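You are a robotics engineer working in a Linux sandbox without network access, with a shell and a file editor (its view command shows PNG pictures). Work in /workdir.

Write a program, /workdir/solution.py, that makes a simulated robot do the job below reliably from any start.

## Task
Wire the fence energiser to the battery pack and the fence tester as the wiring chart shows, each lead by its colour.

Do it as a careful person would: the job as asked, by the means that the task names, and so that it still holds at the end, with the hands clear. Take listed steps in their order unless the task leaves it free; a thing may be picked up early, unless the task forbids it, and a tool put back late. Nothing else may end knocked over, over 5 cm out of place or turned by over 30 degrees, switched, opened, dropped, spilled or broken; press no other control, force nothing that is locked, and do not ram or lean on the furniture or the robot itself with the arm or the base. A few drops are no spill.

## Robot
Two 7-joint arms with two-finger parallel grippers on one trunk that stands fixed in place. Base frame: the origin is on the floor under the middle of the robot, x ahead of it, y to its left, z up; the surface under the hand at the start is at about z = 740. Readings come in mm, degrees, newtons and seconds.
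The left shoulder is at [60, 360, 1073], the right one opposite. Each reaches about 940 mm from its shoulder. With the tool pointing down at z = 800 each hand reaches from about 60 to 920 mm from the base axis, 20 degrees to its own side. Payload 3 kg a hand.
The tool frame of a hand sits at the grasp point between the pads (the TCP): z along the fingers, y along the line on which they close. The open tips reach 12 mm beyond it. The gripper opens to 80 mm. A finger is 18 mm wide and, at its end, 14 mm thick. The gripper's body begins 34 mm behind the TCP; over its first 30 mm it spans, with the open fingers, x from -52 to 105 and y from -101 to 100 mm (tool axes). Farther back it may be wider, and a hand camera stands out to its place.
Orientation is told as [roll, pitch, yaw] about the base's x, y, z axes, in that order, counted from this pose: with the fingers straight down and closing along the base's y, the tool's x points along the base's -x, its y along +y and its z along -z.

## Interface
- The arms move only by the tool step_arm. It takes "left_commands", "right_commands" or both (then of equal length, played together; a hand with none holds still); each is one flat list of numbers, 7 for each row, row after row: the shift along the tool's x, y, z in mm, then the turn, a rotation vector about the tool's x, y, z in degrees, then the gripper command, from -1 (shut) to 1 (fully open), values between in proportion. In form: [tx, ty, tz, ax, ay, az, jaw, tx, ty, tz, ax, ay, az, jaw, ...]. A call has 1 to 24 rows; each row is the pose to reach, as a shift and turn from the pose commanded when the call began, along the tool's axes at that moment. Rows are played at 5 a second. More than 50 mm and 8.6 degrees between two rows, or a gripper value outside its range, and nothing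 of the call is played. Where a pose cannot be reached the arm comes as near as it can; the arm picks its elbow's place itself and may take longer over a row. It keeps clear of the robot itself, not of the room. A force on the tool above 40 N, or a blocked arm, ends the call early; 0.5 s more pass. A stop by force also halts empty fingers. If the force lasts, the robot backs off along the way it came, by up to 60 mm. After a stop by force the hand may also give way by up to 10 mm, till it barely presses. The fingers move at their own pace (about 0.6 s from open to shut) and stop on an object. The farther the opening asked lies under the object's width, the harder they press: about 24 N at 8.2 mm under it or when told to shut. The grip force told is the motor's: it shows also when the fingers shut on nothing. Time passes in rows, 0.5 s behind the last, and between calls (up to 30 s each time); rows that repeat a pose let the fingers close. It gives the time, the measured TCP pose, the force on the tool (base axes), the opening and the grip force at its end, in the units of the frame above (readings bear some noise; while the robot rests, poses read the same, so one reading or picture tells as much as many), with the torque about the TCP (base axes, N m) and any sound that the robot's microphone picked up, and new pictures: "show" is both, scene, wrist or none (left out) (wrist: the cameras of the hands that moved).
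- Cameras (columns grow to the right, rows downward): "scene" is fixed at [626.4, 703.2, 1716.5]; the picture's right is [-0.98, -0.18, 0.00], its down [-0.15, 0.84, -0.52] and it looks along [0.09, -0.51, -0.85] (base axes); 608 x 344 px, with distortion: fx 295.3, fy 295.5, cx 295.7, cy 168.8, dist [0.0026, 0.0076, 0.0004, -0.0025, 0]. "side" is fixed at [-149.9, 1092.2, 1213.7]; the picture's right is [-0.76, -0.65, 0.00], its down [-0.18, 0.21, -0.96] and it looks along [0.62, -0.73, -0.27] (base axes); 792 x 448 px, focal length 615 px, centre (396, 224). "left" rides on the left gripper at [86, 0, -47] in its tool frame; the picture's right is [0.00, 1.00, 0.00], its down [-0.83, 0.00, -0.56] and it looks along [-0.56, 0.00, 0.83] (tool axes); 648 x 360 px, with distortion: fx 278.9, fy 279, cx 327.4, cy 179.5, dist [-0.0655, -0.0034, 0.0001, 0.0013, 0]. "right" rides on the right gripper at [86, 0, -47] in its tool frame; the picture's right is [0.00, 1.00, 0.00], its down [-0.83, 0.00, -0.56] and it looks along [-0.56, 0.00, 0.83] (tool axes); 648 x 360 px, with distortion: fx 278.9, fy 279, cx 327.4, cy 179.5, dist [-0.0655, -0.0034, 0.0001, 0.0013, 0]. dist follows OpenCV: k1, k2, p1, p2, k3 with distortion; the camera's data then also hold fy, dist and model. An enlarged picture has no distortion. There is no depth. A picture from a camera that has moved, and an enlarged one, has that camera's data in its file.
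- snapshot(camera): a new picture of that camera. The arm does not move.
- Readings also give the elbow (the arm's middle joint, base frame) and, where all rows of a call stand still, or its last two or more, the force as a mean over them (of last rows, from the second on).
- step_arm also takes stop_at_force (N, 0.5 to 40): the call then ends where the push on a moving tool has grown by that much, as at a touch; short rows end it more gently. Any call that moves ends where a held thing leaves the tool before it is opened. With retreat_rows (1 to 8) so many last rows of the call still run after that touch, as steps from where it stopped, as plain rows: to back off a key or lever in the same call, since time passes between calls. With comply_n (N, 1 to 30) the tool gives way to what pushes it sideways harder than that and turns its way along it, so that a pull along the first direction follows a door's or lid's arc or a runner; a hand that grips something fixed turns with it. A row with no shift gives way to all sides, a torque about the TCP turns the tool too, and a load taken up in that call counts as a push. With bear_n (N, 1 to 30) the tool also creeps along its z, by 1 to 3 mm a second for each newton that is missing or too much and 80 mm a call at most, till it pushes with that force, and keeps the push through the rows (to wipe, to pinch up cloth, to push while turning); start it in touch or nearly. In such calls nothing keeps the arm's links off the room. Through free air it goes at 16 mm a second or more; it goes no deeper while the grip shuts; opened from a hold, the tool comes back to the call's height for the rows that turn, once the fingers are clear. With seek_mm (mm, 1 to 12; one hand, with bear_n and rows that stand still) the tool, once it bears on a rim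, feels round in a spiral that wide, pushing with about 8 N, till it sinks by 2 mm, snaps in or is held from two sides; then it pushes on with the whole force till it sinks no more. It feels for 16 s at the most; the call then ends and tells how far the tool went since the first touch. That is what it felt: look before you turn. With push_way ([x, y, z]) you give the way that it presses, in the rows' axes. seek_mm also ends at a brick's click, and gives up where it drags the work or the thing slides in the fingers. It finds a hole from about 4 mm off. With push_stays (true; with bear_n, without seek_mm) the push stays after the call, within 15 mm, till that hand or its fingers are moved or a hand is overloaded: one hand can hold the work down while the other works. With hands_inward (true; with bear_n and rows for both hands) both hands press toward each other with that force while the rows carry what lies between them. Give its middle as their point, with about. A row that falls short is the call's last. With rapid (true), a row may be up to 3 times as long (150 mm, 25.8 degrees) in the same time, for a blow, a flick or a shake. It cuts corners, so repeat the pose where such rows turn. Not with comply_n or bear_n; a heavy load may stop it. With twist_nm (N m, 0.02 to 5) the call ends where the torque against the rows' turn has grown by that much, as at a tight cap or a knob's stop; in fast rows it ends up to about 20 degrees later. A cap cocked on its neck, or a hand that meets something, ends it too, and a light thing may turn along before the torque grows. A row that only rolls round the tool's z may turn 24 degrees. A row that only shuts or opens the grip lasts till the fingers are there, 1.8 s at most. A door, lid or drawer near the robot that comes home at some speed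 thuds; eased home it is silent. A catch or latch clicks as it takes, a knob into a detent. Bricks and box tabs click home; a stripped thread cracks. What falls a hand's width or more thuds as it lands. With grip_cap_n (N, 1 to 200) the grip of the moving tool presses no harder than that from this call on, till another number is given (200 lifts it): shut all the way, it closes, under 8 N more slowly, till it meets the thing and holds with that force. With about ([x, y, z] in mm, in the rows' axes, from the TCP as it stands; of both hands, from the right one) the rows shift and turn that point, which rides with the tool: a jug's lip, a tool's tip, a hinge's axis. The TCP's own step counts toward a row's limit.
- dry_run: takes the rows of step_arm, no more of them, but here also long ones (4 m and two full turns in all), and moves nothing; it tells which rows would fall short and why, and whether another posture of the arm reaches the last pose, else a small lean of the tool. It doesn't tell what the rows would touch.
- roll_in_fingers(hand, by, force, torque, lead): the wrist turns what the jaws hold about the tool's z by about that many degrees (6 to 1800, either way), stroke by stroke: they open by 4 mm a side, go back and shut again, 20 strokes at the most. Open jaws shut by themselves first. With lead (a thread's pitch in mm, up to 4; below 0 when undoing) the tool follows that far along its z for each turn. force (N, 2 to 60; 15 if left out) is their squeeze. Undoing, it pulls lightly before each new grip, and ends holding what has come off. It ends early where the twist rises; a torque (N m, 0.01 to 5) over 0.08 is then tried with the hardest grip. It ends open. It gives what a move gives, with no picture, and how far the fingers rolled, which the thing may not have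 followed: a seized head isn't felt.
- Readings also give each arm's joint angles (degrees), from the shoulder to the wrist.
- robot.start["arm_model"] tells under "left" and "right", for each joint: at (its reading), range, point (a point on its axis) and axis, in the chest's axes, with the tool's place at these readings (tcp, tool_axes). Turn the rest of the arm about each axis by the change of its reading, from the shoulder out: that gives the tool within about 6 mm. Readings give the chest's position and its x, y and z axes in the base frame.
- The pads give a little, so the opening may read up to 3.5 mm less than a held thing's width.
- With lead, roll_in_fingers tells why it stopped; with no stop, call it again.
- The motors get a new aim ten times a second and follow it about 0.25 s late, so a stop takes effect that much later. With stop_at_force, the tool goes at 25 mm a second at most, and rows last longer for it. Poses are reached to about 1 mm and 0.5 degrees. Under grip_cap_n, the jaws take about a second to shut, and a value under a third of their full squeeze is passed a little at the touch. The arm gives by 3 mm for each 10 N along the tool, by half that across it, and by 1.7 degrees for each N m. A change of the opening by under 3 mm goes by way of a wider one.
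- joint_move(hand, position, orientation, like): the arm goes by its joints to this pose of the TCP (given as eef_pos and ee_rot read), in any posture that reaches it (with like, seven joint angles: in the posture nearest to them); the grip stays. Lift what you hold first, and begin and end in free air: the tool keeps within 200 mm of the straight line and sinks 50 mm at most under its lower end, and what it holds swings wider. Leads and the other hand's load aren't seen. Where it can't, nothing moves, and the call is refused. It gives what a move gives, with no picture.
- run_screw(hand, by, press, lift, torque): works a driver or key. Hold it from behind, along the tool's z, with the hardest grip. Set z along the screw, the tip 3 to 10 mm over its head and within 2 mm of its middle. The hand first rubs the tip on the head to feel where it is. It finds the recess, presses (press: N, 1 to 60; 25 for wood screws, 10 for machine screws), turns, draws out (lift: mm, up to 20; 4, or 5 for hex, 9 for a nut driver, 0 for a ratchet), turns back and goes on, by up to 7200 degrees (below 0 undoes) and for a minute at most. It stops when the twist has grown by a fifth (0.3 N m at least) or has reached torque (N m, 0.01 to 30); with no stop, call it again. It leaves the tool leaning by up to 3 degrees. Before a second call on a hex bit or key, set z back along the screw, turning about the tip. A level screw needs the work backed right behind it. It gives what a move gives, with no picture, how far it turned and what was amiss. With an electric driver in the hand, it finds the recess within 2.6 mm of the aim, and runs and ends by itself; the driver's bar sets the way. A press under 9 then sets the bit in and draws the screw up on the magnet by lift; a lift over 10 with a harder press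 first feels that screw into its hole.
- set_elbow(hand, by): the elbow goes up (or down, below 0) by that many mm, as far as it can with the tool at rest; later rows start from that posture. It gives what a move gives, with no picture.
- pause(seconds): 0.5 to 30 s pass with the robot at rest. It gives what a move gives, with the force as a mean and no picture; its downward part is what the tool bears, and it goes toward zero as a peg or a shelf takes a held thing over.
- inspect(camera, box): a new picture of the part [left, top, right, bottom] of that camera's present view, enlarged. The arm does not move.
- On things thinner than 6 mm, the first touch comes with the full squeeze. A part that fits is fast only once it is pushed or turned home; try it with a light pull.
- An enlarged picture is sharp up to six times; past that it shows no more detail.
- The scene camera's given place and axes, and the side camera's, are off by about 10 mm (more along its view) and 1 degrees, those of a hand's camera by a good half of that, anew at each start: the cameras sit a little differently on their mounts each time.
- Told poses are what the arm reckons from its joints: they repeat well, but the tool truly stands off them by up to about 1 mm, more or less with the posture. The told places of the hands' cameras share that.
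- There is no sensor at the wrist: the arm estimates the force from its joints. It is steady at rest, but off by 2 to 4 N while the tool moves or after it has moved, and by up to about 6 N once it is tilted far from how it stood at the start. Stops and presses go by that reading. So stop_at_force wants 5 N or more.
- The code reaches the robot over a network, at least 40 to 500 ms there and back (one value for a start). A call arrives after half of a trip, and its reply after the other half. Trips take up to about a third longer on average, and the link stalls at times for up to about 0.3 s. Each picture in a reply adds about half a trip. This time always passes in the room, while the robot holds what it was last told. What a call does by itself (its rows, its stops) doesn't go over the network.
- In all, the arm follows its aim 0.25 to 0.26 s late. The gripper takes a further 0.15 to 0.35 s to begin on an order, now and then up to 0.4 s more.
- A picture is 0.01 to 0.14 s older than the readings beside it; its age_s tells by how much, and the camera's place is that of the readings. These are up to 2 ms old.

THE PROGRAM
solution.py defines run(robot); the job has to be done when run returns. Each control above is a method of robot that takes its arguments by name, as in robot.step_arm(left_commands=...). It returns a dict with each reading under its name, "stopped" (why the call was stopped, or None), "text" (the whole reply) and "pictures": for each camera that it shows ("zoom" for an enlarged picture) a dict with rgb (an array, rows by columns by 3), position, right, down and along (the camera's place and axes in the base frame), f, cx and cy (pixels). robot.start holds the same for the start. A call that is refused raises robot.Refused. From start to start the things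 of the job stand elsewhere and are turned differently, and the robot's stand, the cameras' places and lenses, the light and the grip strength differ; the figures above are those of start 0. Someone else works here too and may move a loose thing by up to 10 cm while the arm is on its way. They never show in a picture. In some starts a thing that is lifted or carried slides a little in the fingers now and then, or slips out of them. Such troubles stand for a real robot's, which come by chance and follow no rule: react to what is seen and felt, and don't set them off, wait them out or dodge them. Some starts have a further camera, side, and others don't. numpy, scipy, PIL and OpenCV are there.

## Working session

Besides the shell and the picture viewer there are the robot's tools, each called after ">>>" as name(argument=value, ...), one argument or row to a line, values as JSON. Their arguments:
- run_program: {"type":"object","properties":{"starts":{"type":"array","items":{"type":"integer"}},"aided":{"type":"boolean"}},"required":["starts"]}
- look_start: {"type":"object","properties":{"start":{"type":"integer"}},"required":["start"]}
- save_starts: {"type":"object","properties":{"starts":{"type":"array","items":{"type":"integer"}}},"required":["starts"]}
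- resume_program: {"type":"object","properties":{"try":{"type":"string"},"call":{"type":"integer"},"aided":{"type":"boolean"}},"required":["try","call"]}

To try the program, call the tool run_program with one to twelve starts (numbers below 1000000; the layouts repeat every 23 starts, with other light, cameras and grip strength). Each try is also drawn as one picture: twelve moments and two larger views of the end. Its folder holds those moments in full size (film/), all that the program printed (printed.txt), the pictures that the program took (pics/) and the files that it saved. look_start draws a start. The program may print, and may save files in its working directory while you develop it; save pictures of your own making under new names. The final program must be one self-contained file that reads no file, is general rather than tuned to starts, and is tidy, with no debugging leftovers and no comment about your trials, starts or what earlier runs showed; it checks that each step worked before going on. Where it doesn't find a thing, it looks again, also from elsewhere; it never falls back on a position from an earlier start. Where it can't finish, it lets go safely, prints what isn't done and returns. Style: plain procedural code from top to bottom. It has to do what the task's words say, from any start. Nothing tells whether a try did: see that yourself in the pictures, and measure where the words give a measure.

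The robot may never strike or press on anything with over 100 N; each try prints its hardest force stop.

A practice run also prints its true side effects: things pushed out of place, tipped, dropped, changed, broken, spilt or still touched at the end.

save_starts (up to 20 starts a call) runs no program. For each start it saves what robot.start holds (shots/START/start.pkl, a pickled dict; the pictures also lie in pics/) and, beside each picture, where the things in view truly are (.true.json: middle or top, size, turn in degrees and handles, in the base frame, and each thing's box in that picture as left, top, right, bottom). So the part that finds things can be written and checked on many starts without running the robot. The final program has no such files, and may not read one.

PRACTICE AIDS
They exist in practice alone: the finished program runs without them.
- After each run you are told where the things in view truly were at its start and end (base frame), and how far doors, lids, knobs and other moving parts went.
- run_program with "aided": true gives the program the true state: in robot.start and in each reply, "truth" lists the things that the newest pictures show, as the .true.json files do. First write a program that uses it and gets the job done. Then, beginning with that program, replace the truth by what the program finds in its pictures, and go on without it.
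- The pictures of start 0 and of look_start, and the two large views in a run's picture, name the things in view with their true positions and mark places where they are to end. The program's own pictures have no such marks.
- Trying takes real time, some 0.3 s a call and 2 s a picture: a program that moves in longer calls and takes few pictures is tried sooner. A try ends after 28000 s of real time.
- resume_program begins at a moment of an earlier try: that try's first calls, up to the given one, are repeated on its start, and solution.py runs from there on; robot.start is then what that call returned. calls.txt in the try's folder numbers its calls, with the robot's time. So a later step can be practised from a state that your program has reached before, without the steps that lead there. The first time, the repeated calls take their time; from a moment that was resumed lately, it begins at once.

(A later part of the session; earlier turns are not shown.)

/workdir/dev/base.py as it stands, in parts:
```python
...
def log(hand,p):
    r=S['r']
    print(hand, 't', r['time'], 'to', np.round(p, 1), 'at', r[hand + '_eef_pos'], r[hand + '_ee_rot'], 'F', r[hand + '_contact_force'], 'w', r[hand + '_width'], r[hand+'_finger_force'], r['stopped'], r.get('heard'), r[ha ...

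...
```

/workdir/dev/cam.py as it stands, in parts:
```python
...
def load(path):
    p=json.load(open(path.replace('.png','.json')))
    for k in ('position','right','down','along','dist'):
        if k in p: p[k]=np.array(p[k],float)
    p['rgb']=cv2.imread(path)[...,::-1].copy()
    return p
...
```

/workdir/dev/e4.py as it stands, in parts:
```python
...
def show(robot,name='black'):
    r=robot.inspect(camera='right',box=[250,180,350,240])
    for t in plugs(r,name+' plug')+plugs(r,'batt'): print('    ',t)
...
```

```bash
cd /workdir; mkdir -p src; cat > src/10_camera.py <<'E'
# ---------------------------------------------------------------- pictures

def make_view(picture, hand, reading):
    """A hand camera's picture with its lens, its told place and the fingers masked out."""
    view = {
        "hand": hand,
        "rgb": np.ascontiguousarray(picture["rgb"], np.uint8),
        "lens": np.array([[picture["f"], 0, picture["cx"] - 0.5], [0, picture.get("fy", picture["f"]), picture["cy"] - 0.5], [0, 0, 1]]),
        "dist": np.array(picture.get("dist", np.zeros(5)), float),
        "position": np.array(picture["position"], float),
        "axes": np.column_stack([picture["right"], picture["down"], picture["along"]]),
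        "tool": told_pose(reading, hand),
    }
    view["open"] = np.ones(view["rgb"].shape[:2], np.uint8)
    tcp, axes = view["tool"]
    gap = reading[hand + "_width"] / 2
    for side in (-1, 1):
        outline = [(-2, 15), (17, 15), (30, -22), (-2, -22), (30, -40), (-2, -40)]
        corners = np.array([[x, side * (gap + y), z] for x in (-12, 12) for y, z in outline])
        pixels = project(view, tcp + corners @ axes.T)
        cv2.fillConvexPoly(view["open"], cv2.convexHull(pixels.astype(np.int32)), 0)
    return view


def camera_frame(view):
    """Place and axes of the camera, corrected for how it sits on its mount."""
    mount = STATE["mount"][view["hand"]]
    return view["position"] + view["axes"] @ mount[:3], view["axes"] @ Rotation.from_rotvec(mount[3:], degrees=True).as_matrix()


def project(view, points):
    """Pixels of base-frame points; far outside the picture for what the lens cannot show."""
    origin, axes = camera_frame(view)
    local = (np.asarray(points, float) - origin) @ axes
    depth = np.maximum(local[..., 2], 1e-3)
    x, y = local[..., 0] / depth, local[..., 1] / depth
    k1, k2, p1, p2, k3 = view["dist"]
    r2 = np.minimum(x * x + y * y, 3.0)
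    radial = 1 + r2 * (k1 + r2 * (k2 + r2 * k3))
    u = x * radial + 2 * p1 * x * y + p2 * (r2 + 2 * x * x)
    v = y * radial + p1 * (r2 + 2 * y * y) + 2 * p2 * x * y
    lens = view["lens"]
    pixels = np.stack([lens[0, 0] * u + lens[0, 2], lens[1, 1] * v + lens[1, 2]], -1)
    return np.where((r2 < 3.0)[..., None], pixels, -1000.0)


def on_level(view, pixels, height):
    """Where the rays through these pixels meet the level plane at that height."""
    origin, axes = camera_frame(view)
    stop = (cv2.TERM_CRITERIA_COUNT, 20, 0)
    flat = cv2.undistortPointsIter(np.asarray(pixels, float).reshape(-1, 1, 2), view["lens"], view["dist"], None, None, stop)
    rays = np.column_stack([flat.reshape(-1, 2), np.ones(len(flat))]) @ axes.T
    return origin + rays * ((height - origin[2]) / rays[:, 2:])


def sample(view, points, image=None):
    """The picture's values at a grid of base-frame points, and which of them it shows."""
    pixels = project(view, points).astype(np.float32)
    image = view["rgb"] if image is None else image
    values = cv2.remap(image.astype(np.float32), pixels, None, cv2.INTER_LINEAR, borderMode=cv2.BORDER_REPLICATE)
    return values, cv2.remap(view["open"], pixels, None, cv2.INTER_NEAREST) > 0


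def level_grid(corner, shape, height, pitch=1.0):
    """Points of a level map whose rows run along x and whose columns run along y."""
    rows, columns = np.indices(shape)
    return np.stack([corner[0] + rows * pitch, corner[1] + columns * pitch, np.full(shape, float(height))], -1)


def disc(diameter):
    return cv2.getStructuringElement(cv2.MORPH_ELLIPSE, (diameter, diameter))


def grain_matches(views, corner, reach):
    """Pixel pairs at which two views show the same patch of the table's grain."""
    grid = level_grid(corner, (MAP_SHAPE[0] // 2, MAP_SHAPE[1] // 2), TABLE_Z, 2.0)
    maps = []
    for view in views:
        grey = cv2.GaussianBlur(np.log(view["rgb"].mean(2, dtype=np.float32) + 8), (0, 0), 1.0)
        flat, seen = sample(view, grid, grey)
        grain = flat - cv2.GaussianBlur(flat, (0, 0), 5)
        plain = seen & (np.abs(grain) < 0.25) & (sample(view, grid, wood_mask(view))[0] > 0.5)
        maps.append((np.clip(grain, -0.15, 0.15) * seen, cv2.erode(plain.astype(np.uint8), np.ones((25, 25)))))
    matches = []
    edge = 12 + reach
    for a, b in itertools.combinations(range(len(views)), 2):
        pairs = []
        for row, column in itertools.product(range(edge, grid.shape[0] - edge, 12), range(edge, grid.shape[1] - edge, 12)):
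            if not (maps[a][1][row, column] and maps[b][1][row, column]):
                continue
            patch = maps[a][0][row - 12:row + 13, column - 12:column + 13]
            window = maps[b][0][row - edge:row + edge + 1, column - edge:column + edge + 1]
            score = cv2.matchTemplate(window, patch, cv2.TM_CCOEFF_NORMED)
            i, j = np.unravel_index(score.argmax(), score.shape)
            if score[i, j] > 0.6 and 0 < i < 2 * reach and 0 < j < 2 * reach:
                shift = [i - reach + peak_offset(score[i - 1:i + 2, j]), j - reach + peak_offset(score[i, j - 1:j + 2]), 0]
                pairs.append([grid[row, column], grid[row, column] + 2.0 * np.array(shift)])
        if pairs:
            pairs = np.array(pairs)
            matches.append((views[a], project(views[a], pairs[:, 0]), views[b], project(views[b], pairs[:, 1])))
    return matches


def peak_offset(three):
    """Where the parabola through three samples peaks, from the middle one."""
    return (three[0] - three[2]) / (2 * min(three[0] - 2 * three[1] + three[2], -1e-9))


def calibrate(hand, views, corner):
    """Finds how the camera sits on its mount: the table's grain must agree in all views."""
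    def misfit(mount):
        STATE["mount"][hand] = mount
        gaps = [(on_level(a, at_a, TABLE_Z) - on_level(b, at_b, TABLE_Z))[:, :2].ravel() for a, at_a, b, at_b in matches]
        return np.concatenate(gaps + [mount[:3] / 12, mount[3:] / 1.2])

    for reach in (16, 3):
        matches = grain_matches(views, corner, reach)
        for scale in (4.0, 0.7):
            fit = least_squares(misfit, STATE["mount"][hand], loss="cauchy", f_scale=scale)
            STATE["mount"][hand] = fit.x
    print('calib', hand, fit.x.round(2), len(fit.fun), np.median(np.abs(fit.fun)).round(2), [len(m[1]) for m in matches])  # DEBUG
    return np.sum(np.abs(fit.fun) < 1.0) > 80


def log_colour(view):
    """Log colour of every pixel against that of the bare table, which takes out exposure and cast."""
    if "log" not in view:
        image = np.log(cv2.GaussianBlur(view["rgb"].astype(np.float32), (0, 0), 0.7) + 8)
        chroma = np.stack([image[..., 0] - image[..., 1], image[..., 1] - image[..., 2]], -1)
        woody = (view["open"] > 0) & (np.abs(chroma - WOOD_CHROMA) < [0.13, 0.25]).all(2)
        view["log"] = image - (np.median(image[woody], 0) if woody.sum() > 500 else np.log(WOOD_RGB)).astype(np.float32)
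    return view["log"]


def wood_mask(view):
    red, green, blue = cv2.split(cv2.GaussianBlur(log_colour(view), (0, 0), 1.0))
    return (np.abs(red - green) < 0.12) & (np.abs(green - blue) < 0.22) & (green > -0.75)
E
cat > src/00_head.py <<'E'
import itertools
import math

import cv2
import numpy as np
from scipy.optimize import least_squares
from scipy.spatial.transform import Rotation

TABLE_Z = 740.0
MAP_SHAPE = (600, 800)
WOOD_CHROMA = (0.22, 0.5)
WOOD_RGB = (135, 108, 66)
STATE = {"mount": {"left": np.zeros(6), "right": np.zeros(6)}}
def told_pose(reading, hand):
    turn = Rotation.from_euler("xyz", reading[hand + "_ee_rot"], degrees=True).as_matrix()
    return np.array(reading[hand + "_eef_pos"], float), turn @ np.diag([-1.0, 1.0, -1.0])
E
cat > t_cal.py <<'E'
import glob,pickle,time
exec(''.join(open(f).read() for f in sorted(glob.glob('src/[01]*.py'))))
np.set_printoptions(precision=2,suppress=True,linewidth=200)
out={}
for f in sorted(glob.glob('runs/00[89]*/data.pkl')):
    D=pickle.load(open(f,'rb'))
    for hand in ('left','right'):
        STATE['mount'][hand]=np.zeros(6)
        views=[make_view(r['pictures'][hand],hand,r) for n,h,r in D if h==hand]
        y=[r for n,h,r in D if h==hand and n=='near'][0][hand+'_eef_pos'][1]
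        t=time.time()
        print(f[5:-9],end=' ')
        ch=[]
        for v in views[1:3]:
            im=np.log(v['rgb'].astype(float)+8); m=np.median((im-log_colour(v)).reshape(-1,3),0); ch+=[m[0]-m[1],m[1]-m[2],np.exp(m[1])/100]
        print(np.array(ch),end=' ')
        calibrate(hand,views,(440,y-400))
        out[f,hand]=STATE['mount'][hand]
print(time.time()-t)
pickle.dump(out,open('cal.pkl','wb'))
E
python t_cal.py
```

```text
008_start0 [0.19 0.41 1.   0.19 0.41 0.94] calib left [-4.   -0.78 -4.3  -0.04  0.65 -0.23] 96 0.15 [7, 17, 3, 15, 3]
008_start0 [0.19 0.43 1.02 0.17 0.42 1.06] calib right [-0.05  1.23 -4.59  0.   -0.21 -0.14] 12 0.11 [2, 1]
008_start14 [0.15 0.32 1.14 0.18 0.36 0.96] calib left [ 9.79  4.67  3.44 -0.22 -0.13  0.25] 88 0.14 [2, 12, 14, 1, 12]
008_start14 [0.16 0.35 1.11 0.16 0.36 0.87] calib right [ 0.49  1.28 -3.38  0.55  0.11 -0.92] 42 0.13 [5, 2, 11]
008_start22 [0.15 0.36 1.04 0.15 0.36 1.05] calib left [-3.12 -1.96 10.16  0.46 -0.01  0.3 ] 78 0.09 [13, 8, 15]
008_start22 [0.15 0.38 1.19 0.15 0.38 1.03] calib right [ 2.52 -5.31  2.18  0.26 -0.05 -0.03] 10 0.07 [2]
008_start4 [0.19 0.43 1.08 0.21 0.44 0.86] calib left [-2.79  0.83  5.31  0.11  0.27 -0.6 ] 70 0.1 [7, 10, 15]
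008_start4 [0.2  0.44 0.98 0.19 0.44 0.91] calib right [-4.69  0.89  3.24 -0.11 -0.28 -0.01] 40 0.17 [5, 1, 2, 4, 5]
009_start24 [0.18 0.41 0.74 0.18 0.41 0.79] calib left [ 5.24 -1.69 14.5   0.25  0.22 -0.03] 78 0.15 [23, 9, 1, 3]
009_start24 [0.19 0.41 0.89 0.2  0.41 0.96] calib right [-0.17  0.47 -1.78  0.3   0.68  0.11] 62 0.13 [2, 6, 5, 15]
009_start25 [0.21 0.41 0.94 0.19 0.38 0.96] calib left [ 4.15  1.16  8.55  0.35 -0.14 -0.02] 74 0.12 [21, 9, 1, 3]
009_start25 [0.17 0.38 0.96 0.17 0.37 1.  ] calib right [ 0.03  0.73 -2.85 -0.11  0.35 -0.36] 24 0.16 [7, 2]
009_start26 [0.21 0.42 1.   0.2  0.42 1.04] calib left [ 6.06  6.73 -5.34 -0.57 -0.04  0.16] 98 0.15 [20, 16, 1, 3, 6]
009_start26 [0.21 0.42 1.08 0.21 0.43 1.07] calib right [-0.87  4.25 -0.19  0.04  0.02 -1.07] 46 0.11 [7, 4, 9]
009_start28 [0.13 0.37 1.06 0.13 0.38 1.11] calib left [ 3.87  2.51 -1.9   0.15 -0.02  0.13] 84 0.17 [19, 10, 1, 3, 6]
009_start28 [0.12 0.38 1.01 0.13 0.37 1.09] calib right [ -0.    -1.1  -17.25  -0.3   -0.29   0.29] 22 0.17 [6, 2]
009_start29 [0.17 0.35 0.9  0.16 0.34 0.98] calib left [-0.11  4.46 -7.51  0.2   0.2   0.26] 64 0.11 [13, 9, 1, 6]
009_start29 [0.15 0.34 0.82 0.15 0.32 1.02] calib right [-0.17  0.64 -3.08  0.19  0.05 -0.19] 24 0.11 [7, 2]
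009_start30 [0.13 0.35 0.9  0.13 0.35 0.96] calib left [ 2.87  1.03  3.26 -0.56 -0.01  0.31] 66 0.19 [14, 11, 1, 1, 3]
009_start30 [0.18 0.37 0.87 0.18 0.37 1.04] calib right [-0.89  6.58  2.95  0.34 -0.28 -0.05] 16 0.07 [1, 2, 2]
009_start31 [0.18 0.4  0.74 0.19 0.4  0.93] calib left [-4.06 -5.28 -5.01 -0.48  0.29  0.14] 54 0.14 [6, 11, 1, 6]
009_start31 [0.27 0.45 0.84 0.28 0.46 1.01] calib right [-0.8   7.72 -0.12  0.1   0.05 -0.57] 26 0.19 [1, 5, 1, 3]
009_start32 [0.15 0.36 1.13 0.15 0.36 1.09] calib left [4.7  2.38 3.44 0.44 0.69 0.01] 68 0.09 [12, 9, 1, 3, 6]
009_start32 [0.14 0.35 1.11 0.14 0.36 1.27] calib right [-0.01  0.49 -0.43 -0.14 -0.25 -0.11] 10 0.08 [2]
009_start33 [0.14 0.36 0.69 0.13 0.34 0.98] calib left [ 2.54 -1.12 -5.52 -0.27 -0.11  0.01] 98 0.19 [24, 12, 1, 3, 6]
009_start33 [0.2  0.43 0.97 0.19 0.43 0.98] calib right [ 3.72  6.51  0.09  0.15  0.05 -0.37] 16 0.11 [1, 2, 2]
009_start34 [0.17 0.35 0.95 0.16 0.35 0.92] calib left [ 3.52  6.4   6.15 -0.09 -0.24  0.  ] 58 0.11 [11, 10, 2, 3]
009_start34 [0.15 0.35 0.84 0.14 0.34 0.95] calib right [0. 0. 0. 0. 0. 0.] 6 0.0 []
009_start35 [0.21 0.39 0.83 0.22 0.4  0.82] calib left [ 0.27  1.58  1.05 -1.13  0.2   0.36] 48 0.11 [5, 9, 1, 3, 3]
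009_start35 [0.18 0.4  0.87 0.18 0.39 0.92] calib right [-2.97  3.74 10.31 -0.01 -0.32 -0.29] 18 0.21 [1, 3, 2]
009_start36 [0.16 0.43 1.1  0.16 0.43 1.03] calib left [ 6.52 -0.29 13.42  0.03  0.43  0.05] 80 0.11 [23, 9, 1, 1, 3]
009_start36 [0.2  0.42 0.92 0.2  0.41 1.23] calib right [-2.27  4.95  7.53  0.23  0.18 -0.38] 30 0.2 [1, 5, 1, 5]
0.21922588348388672
```

```bash
cd /workdir; python - <<'E'
s=open('src/10_camera.py').read()
a=s.index("        flat, seen = sample(view, grid, grey)"); b=s.index("    matches = []")
s=s[:a]+'''        flat, seen = sample(view, grid, grey)
        bare = cv2.erode((seen & (sample(view, grid, wood_mask(view))[0] > 0.5)).astype(np.float32), disc(5))
        mean = cv2.GaussianBlur(flat * bare, (0, 0), 5) / (cv2.GaussianBlur(bare, (0, 0), 5) + 1e-6)
        maps.append((np.clip(flat - mean, -0.15, 0.15) * bare, cv2.blur(bare, (25, 25)) > 0.6))
'''+s[b:]
s=s.replace("edge, 12), range(edge, grid.shape[1] - edge, 12)","edge, 10), range(edge, grid.shape[1] - edge, 10)")
open('src/10_camera.py','w').write(s)
s=open('src/00_head.py').read().replace('(0.22, 0.5)','(0.18, 0.4)').replace('(135, 108, 66)','(120, 100, 67)')
open('src/00_head.py','w').write(s)
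s=open('t_cal.py').read()
s=s.replace("        print(np.array(ch),end=' ')\n","")
s=s.replace("        out[f,hand]=","""        v=views[-1]; p,R=v['tool']; im=cv2.resize(v['rgb'][...,::-1],None,fx=3,fy=3,interpolation=cv2.INTER_CUBIC)
        for q in project(v,p+np.array([[x,y,z] for x in (-8.7,8.7) for y in (-40,40,-49.3,49.3) for z in (11.9,-5.4)])@R.T): cv2.circle(im,tuple(((q+.5)*3).astype(int)),2,(0,0,255),-1)
        ims.append(np.hstack([im[750:1080,440:780],im[750:1080,1200:1540]]))
        out[f,hand]=""").replace("out={}","out={};ims=[]")
s+="from mont import mont\nmont(ims[:18],3,'v/a.png',0.9)\n"
open('t_cal.py','w').write(s)
E
python t_cal.py
```

```text
008_start0 calib left [-3.83 -0.74 -4.42 -0.03  0.61 -0.22] 364 0.26 [7, 52, 56, 7, 50, 7]
008_start0 calib right [-4.91  7.68 -5.65  0.08 -0.02 -0.22] 252 0.24 [24, 5, 25, 19, 50]
008_start14 calib left [ 8.66  4.07  4.31 -0.33  0.03  0.13] 332 0.3 [14, 50, 47, 5, 41, 6]
008_start14 calib right [ 0.01  0.91 -2.89  0.46  0.24 -0.84] 170 0.27 [32, 12, 29, 9]
008_start22 calib left [-3.57 -2.34 10.6   0.39  0.06  0.27] 320 0.18 [5, 58, 43, 5, 43, 3]
008_start22 calib right [ 3.76 -4.8  -0.97  0.52 -0.3   0.39] 182 0.35 [16, 19, 18, 35]
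008_start4 calib left [-1.85  1.81  4.41  0.3   0.1  -0.46] 346 0.24 [8, 57, 41, 7, 50, 7]
008_start4 calib right [-4.91  0.73  3.67 -0.14 -0.23 -0.02] 258 0.26 [32, 12, 14, 26, 42]
009_start24 calib left [ 4.95 -1.94 14.6   0.21  0.26 -0.  ] 226 0.21 [48, 2, 33, 6, 5, 16]
009_start24 calib right [-0.9  -0.25 -1.68  0.31  0.68  0.16] 264 0.22 [3, 13, 27, 43, 43]
009_start25 calib left [ 4.28  1.88  8.39  0.45 -0.18 -0.05] 228 0.2 [46, 2, 32, 6, 6, 19]
009_start25 calib right [ 6.62 -0.38 -3.04  0.02  0.06 -0.4 ] 188 0.27 [1, 14, 22, 34, 20]
009_start26 calib left [ 5.6   6.71 -4.74 -0.58  0.01  0.15] 310 0.2 [54, 2, 50, 7, 14, 25]
009_start26 calib right [-7.25 -0.83 -0.16  0.21 -0.51 -0.97] 250 0.35 [5, 12, 30, 41, 34]
009_start28 calib left [ 3.51  2.33 -1.71  0.13  0.02  0.14] 276 0.23 [46, 2, 47, 6, 12, 22]
009_start28 calib right [  0.27  -2.51 -15.88  -0.12  -0.37   0.31] 212 0.38 [5, 10, 21, 39, 28]
009_start29 calib left [ 0.77  5.02 -8.39  0.3   0.08  0.26] 254 0.29 [44, 2, 37, 6, 9, 26]
009_start29 calib right [ 4.88  1.99 -3.9   0.17 -0.17 -0.33] 220 0.29 [7, 10, 24, 31, 35]
009_start30 calib left [ 2.79  1.17  3.46 -0.54 -0.01  0.31] 286 0.25 [50, 2, 45, 7, 11, 25]
009_start30 calib right [-0.92  6.66  3.04  0.35 -0.28 -0.03] 182 0.23 [4, 15, 16, 34, 19]
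009_start31 calib left [-4.24 -5.71 -4.79 -0.53  0.33  0.15] 232 0.2 [37, 2, 44, 4, 7, 19]
009_start31 calib right [-0.67  7.82  0.14  0.17  0.06 -0.57] 176 0.21 [5, 12, 16, 32, 20]
009_start32 calib left [ 4.7   2.63  3.11  0.48  0.68 -0.  ] 230 0.2 [35, 3, 39, 5, 8, 22]
009_start32 calib right [ 1.62  1.58  2.33  0.57 -0.51 -0.13] 204 0.2 [5, 14, 22, 35, 23]
009_start33 calib left [ 2.07 -1.13 -5.65 -0.27 -0.06 -0.01] 278 0.22 [52, 2, 46, 5, 10, 21]
009_start33 calib right [ 3.65  6.29  0.35  0.18 -0.03 -0.36] 190 0.25 [5, 12, 14, 35, 26]
009_start34 calib left [ 3.36  6.23  6.16 -0.1  -0.23  0.03] 296 0.19 [55, 2, 43, 8, 11, 26]
009_start34 calib right [-3.05  6.24 -5.56  0.53  0.1   0.18] 126 0.29 [2, 10, 19, 5, 24]
009_start35 calib left [-0.21  1.57  1.69 -1.13  0.26  0.38] 274 0.2 [36, 1, 46, 9, 14, 28]
009_start35 calib right [-2.38  4.31 10.75  0.08 -0.45 -0.42] 198 0.33 [1, 16, 13, 38, 28]
009_start36 calib left [ 6.36 -0.23 13.31  0.04  0.44  0.09] 254 0.18 [48, 2, 38, 5, 10, 21]
009_start36 calib right [-3.16  4.08  7.73  0.1   0.36 -0.26] 166 0.21 [1, 16, 8, 36, 19]
0.2594752311706543
```

View /workdir/v/a.png

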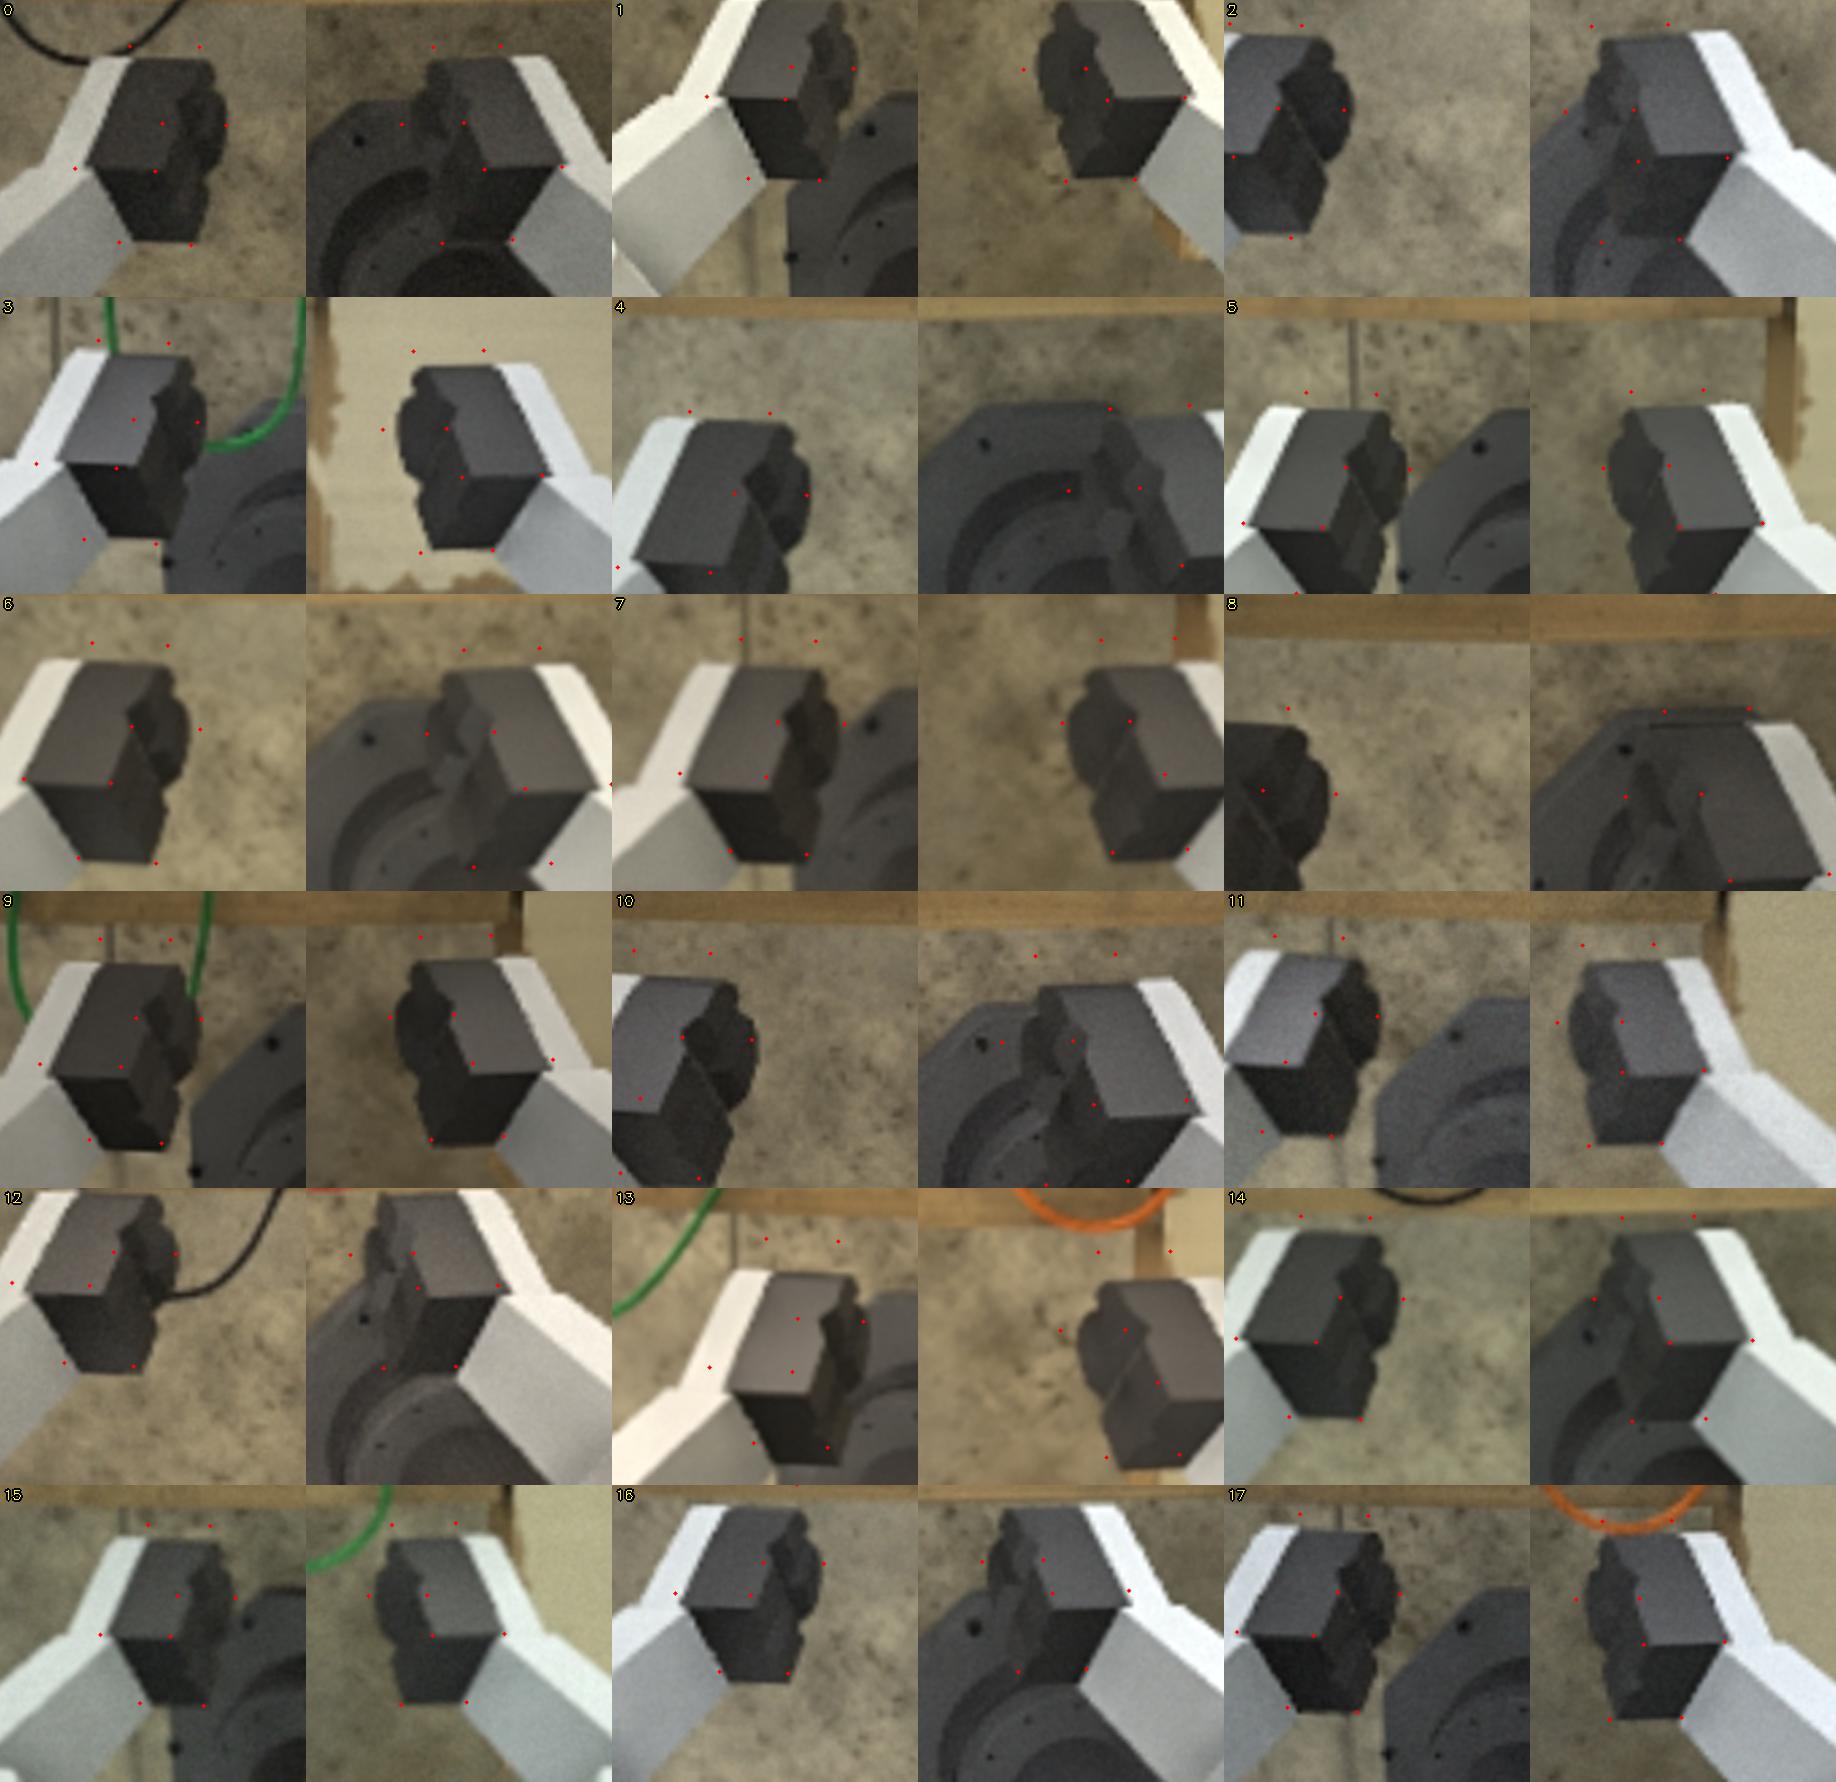

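```bash
cd /workdir && ls . src dev runs shots && cat src/00_head.py src/10_camera.py && cat dev/base.py
```

```text
.:
cal.pkl
dev
mont.py
pics
runs
shots
solution.py
src
start0
summ.py
t_cal.py
v

dev:
base.py
cam.py
e1.py
e2.py
e3.py
e4.py
e5.py
ik.py
kin.py

runs:
003_start18
004_start0
005_start4
006_start5
007_start5
008_start0
008_start14
008_start22
008_start4
009_start24
009_start25
009_start26
009_start28
009_start29
009_start30
009_start31
009_start32
009_start33
009_start34
009_start35
009_start36

shots:
0
1
10
11
12
13
14
15
16
17
18
19
2
20
21
22
23
24
25
3
4
46
5
6
7
8
9

src:
00_head.py
10_camera.py
import itertools
import math

import cv2
import numpy as np
from scipy.optimize import least_squares
from scipy.spatial.transform import Rotation

TABLE_Z = 740.0
MAP_SHAPE = (600, 800)
WOOD_CHROMA = (0.18, 0.4)
WOOD_RGB = (120, 100, 67)
STATE = {"mount": {"left": np.zeros(6), "right": np.zeros(6)}}
def told_pose(reading, hand):
    turn = Rotation.from_euler("xyz", reading[hand + "_ee_rot"], degrees=True).as_matrix()
    return np.array(reading[hand + "_eef_pos"], float), turn @ np.diag([-1.0, 1.0, -1.0])
# ---------------------------------------------------------------- pictures

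def make_view(picture, hand, reading):
    """A hand camera's picture with its lens, its told place and the fingers masked out."""
    view = {
        "hand": hand,
        "rgb": np.ascontiguousarray(picture["rgb"], np.uint8),
        "lens": np.array([[picture["f"], 0, picture["cx"] - 0.5], [0, picture.get("fy", picture["f"]), picture["cy"] - 0.5], [0, 0, 1]]),
        "dist": np.array(picture.get("dist", np.zeros(5)), float),
        "position": np.array(picture["position"], float),
        "axes": np.column_stack([picture["right"], picture["down"], picture["along"]]),
        "tool": told_pose(reading, hand),
    }
    view["open"] = np.ones(view["rgb"].shape[:2], np.uint8)
    tcp, axes = view["tool"]
    gap = reading[hand + "_width"] / 2
    for side in (-1, 1):
        outline = [(-2, 15), (17, 15), (30, -22), (-2, -22), (30, -40), (-2, -40)]
        corners = np.array([[x, side * (gap + y), z] for x in (-12, 12) for y, z in outline])
        pixels = project(view, tcp + corners @ axes.T)
        cv2.fillConvexPoly(view["open"], cv2.convexHull(pixels.astype(np.int32)), 0)
    return view


def camera_frame(view):
    """Place and axes of the camera, corrected for how it sits on its mount."""
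    mount = STATE["mount"][view["hand"]]
    return view["position"] + view["axes"] @ mount[:3], view["axes"] @ Rotation.from_rotvec(mount[3:], degrees=True).as_matrix()


def project(view, points):
    """Pixels of base-frame points; far outside the picture for what the lens cannot show."""
    origin, axes = camera_frame(view)
    local = (np.asarray(points, float) - origin) @ axes
    depth = np.maximum(local[..., 2], 1e-3)
    x, y = local[..., 0] / depth, local[..., 1] / depth
    k1, k2, p1, p2, k3 = view["dist"]
    r2 = np.minimum(x * x + y * y, 3.0)
    radial = 1 + r2 * (k1 + r2 * (k2 + r2 * k3))
    u = x * radial + 2 * p1 * x * y + p2 * (r2 + 2 * x * x)
    v = y * radial + p1 * (r2 + 2 * y * y) + 2 * p2 * x * y
    lens = view["lens"]
    pixels = np.stack([lens[0, 0] * u + lens[0, 2], lens[1, 1] * v + lens[1, 2]], -1)
    return np.where((r2 < 3.0)[..., None], pixels, -1000.0)


def on_level(view, pixels, height):
    """Where the rays through these pixels meet the level plane at that height."""
    origin, axes = camera_frame(view)
    stop = (cv2.TERM_CRITERIA_COUNT, 20, 0)
    flat = cv2.undistortPointsIter(np.asarray(pixels, float).reshape(-1, 1, 2), view["lens"], view["dist"], None, None, stop)
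    rays = np.column_stack([flat.reshape(-1, 2), np.ones(len(flat))]) @ axes.T
    return origin + rays * ((height - origin[2]) / rays[:, 2:])


def sample(view, points, image=None):
    """The picture's values at a grid of base-frame points, and which of them it shows."""
    pixels = project(view, points).astype(np.float32)
    image = view["rgb"] if image is None else image
    values = cv2.remap(image.astype(np.float32), pixels, None, cv2.INTER_LINEAR, borderMode=cv2.BORDER_REPLICATE)
    return values, cv2.remap(view["open"], pixels, None, cv2.INTER_NEAREST) > 0


def level_grid(corner, shape, height, pitch=1.0):
    """Points of a level map whose rows run along x and whose columns run along y."""
    rows, columns = np.indices(shape)
    return np.stack([corner[0] + rows * pitch, corner[1] + columns * pitch, np.full(shape, float(height))], -1)


def disc(diameter):
    return cv2.getStructuringElement(cv2.MORPH_ELLIPSE, (diameter, diameter))


def grain_matches(views, corner, reach):
    """Pixel pairs at which two views show the same patch of the table's grain."""
    grid = level_grid(corner, (MAP_SHAPE[0] // 2, MAP_SHAPE[1] // 2), TABLE_Z, 2.0)
    maps = []
    for view in views:
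        grey = cv2.GaussianBlur(np.log(view["rgb"].mean(2, dtype=np.float32) + 8), (0, 0), 1.0)
        flat, seen = sample(view, grid, grey)
        bare = cv2.erode((seen & (sample(view, grid, wood_mask(view))[0] > 0.5)).astype(np.float32), disc(5))
        mean = cv2.GaussianBlur(flat * bare, (0, 0), 5) / (cv2.GaussianBlur(bare, (0, 0), 5) + 1e-6)
        maps.append((np.clip(flat - mean, -0.15, 0.15) * bare, cv2.blur(bare, (25, 25)) > 0.6))
    matches = []
    edge = 12 + reach
    for a, b in itertools.combinations(range(len(views)), 2):
        pairs = []
        for row, column in itertools.product(range(edge, grid.shape[0] - edge, 10), range(edge, grid.shape[1] - edge, 10)):
            if not (maps[a][1][row, column] and maps[b][1][row, column]):
                continue
            patch = maps[a][0][row - 12:row + 13, column - 12:column + 13]
            window = maps[b][0][row - edge:row + edge + 1, column - edge:column + edge + 1]
            score = cv2.matchTemplate(window, patch, cv2.TM_CCOEFF_NORMED)
            i, j = np.unravel_index(score.argmax(), score.shape)
            if score[i, j] > 0.6 and 0 < i < 2 * reach and 0 < j < 2 * reach:
                shift = [i - reach + peak_offset(score[i - 1:i + 2, j]), j - reach + peak_offset(score[i, j - 1:j + 2]), 0]
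                pairs.append([grid[row, column], grid[row, column] + 2.0 * np.array(shift)])
        if pairs:
            pairs = np.array(pairs)
            matches.append((views[a], project(views[a], pairs[:, 0]), views[b], project(views[b], pairs[:, 1])))
    return matches


def peak_offset(three):
    """Where the parabola through three samples peaks, from the middle one."""
    return (three[0] - three[2]) / (2 * min(three[0] - 2 * three[1] + three[2], -1e-9))


def calibrate(hand, views, corner):
    """Finds how the camera sits on its mount: the table's grain must agree in all views."""
    def misfit(mount):
        STATE["mount"][hand] = mount
        gaps = [(on_level(a, at_a, TABLE_Z) - on_level(b, at_b, TABLE_Z))[:, :2].ravel() for a, at_a, b, at_b in matches]
        return np.concatenate(gaps + [mount[:3] / 12, mount[3:] / 1.2])

    for reach in (16, 3):
        matches = grain_matches(views, corner, reach)
        for scale in (4.0, 0.7):
            fit = least_squares(misfit, STATE["mount"][hand], loss="cauchy", f_scale=scale)
            STATE["mount"][hand] = fit.x
    print('calib', hand, fit.x.round(2), len(fit.fun), np.median(np.abs(fit.fun)).round(2), [len(m[1]) for m in matches])  # DEBUG
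    return np.sum(np.abs(fit.fun) < 1.0) > 80


def log_colour(view):
    """Log colour of every pixel against that of the bare table, which takes out exposure and cast."""
    if "log" not in view:
        image = np.log(cv2.GaussianBlur(view["rgb"].astype(np.float32), (0, 0), 0.7) + 8)
        chroma = np.stack([image[..., 0] - image[..., 1], image[..., 1] - image[..., 2]], -1)
        woody = (view["open"] > 0) & (np.abs(chroma - WOOD_CHROMA) < [0.13, 0.25]).all(2)
        view["log"] = image - (np.median(image[woody], 0) if woody.sum() > 500 else np.log(WOOD_RGB)).astype(np.float32)
    return view["log"]


def wood_mask(view):
    red, green, blue = cv2.split(cv2.GaussianBlur(log_colour(view), (0, 0), 1.0))
    return (np.abs(red - green) < 0.12) & (np.abs(green - blue) < 0.22) & (green > -0.75)
import math, json, pickle
import cv2
import numpy as np
from scipy.spatial.transform import Rotation as Rot

DOWN = np.diag([-1.0, 1.0, -1.0])
S = {}
CMD = {}
JAW = {'left':80,'right':80}
SIDE={'left':1,'right':-1}

def note(r):
    S['r'] = r
    return r

def pose(hand):
    r = S['r']
    return np.array(r[hand + '_eef_pos'], float), Rot.from_euler('xyz', r[hand + '_ee_rot'], degrees=True).as_matrix() @ DOWN

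def ori(yaw, tilt, roll=0.0):
    return Rot.from_euler('ZYX', [yaw, -tilt, roll], degrees=True).as_matrix() @ np.diag([1.,-1,-1])

def rows_to(hand, p, R, jaw, step=45.0, turn=8.0):
    p0, R0 = CMD.get(hand) or pose(hand)
    d = R0.T @ (np.asarray(p, float) - p0)
    w = Rot.from_matrix(R0.T @ R).as_rotvec(degrees=True)
    n = max(1, math.ceil(np.linalg.norm(d) / step), math.ceil(np.linalg.norm(w) / turn))
    return [[*(d * k / n), *(w * k / n), jaw / 40 - 1] for k in range(1, n + 1)]

def log(hand,p):
    r=S['r']
    print(hand, 't', r['time'], 'to', np.round(p, 1), 'at', r[hand + '_eef_pos'], r[hand + '_ee_rot'], 'F', r[hand + '_contact_force'], 'w', r[hand + '_width'], r[hand+'_finger_force'], r['stopped'], r.get('heard'), r[hand + '_joint angles'])

def move(robot, hand, p, R=None, jaw=None, step=45.0, hold=0, **kw):
    if R is None: R = (CMD.get(hand) or pose(hand))[1]
    if jaw is not None: JAW[hand] = jaw
    while True:
        rows = rows_to(hand, p, R, JAW[hand], step)
        rows += [rows[-1]] * hold
        r = note(robot.step_arm(**{hand + '_commands': [float(v) for row in rows[:24] for v in row]}, **kw))
        CMD[hand]=(np.array(p,float),R) if not r['stopped'] and np.linalg.norm(pose(hand)[0]-p)<3 else pose(hand)
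        if len(rows) <= 24 or r['stopped']:
            break
    log(hand,p)
    return r

def jmove(robot,hand,p,R,like=None):
    kw={'like':like} if like else {}
    r=note(robot.joint_move(hand=hand,position=[float(v) for v in p],orientation=Rot.from_matrix(R@DOWN).as_euler('xyz',degrees=True).tolist(),**kw))
    CMD[hand]=(np.array(p,float),R)
    log(hand,p)
    return r
```

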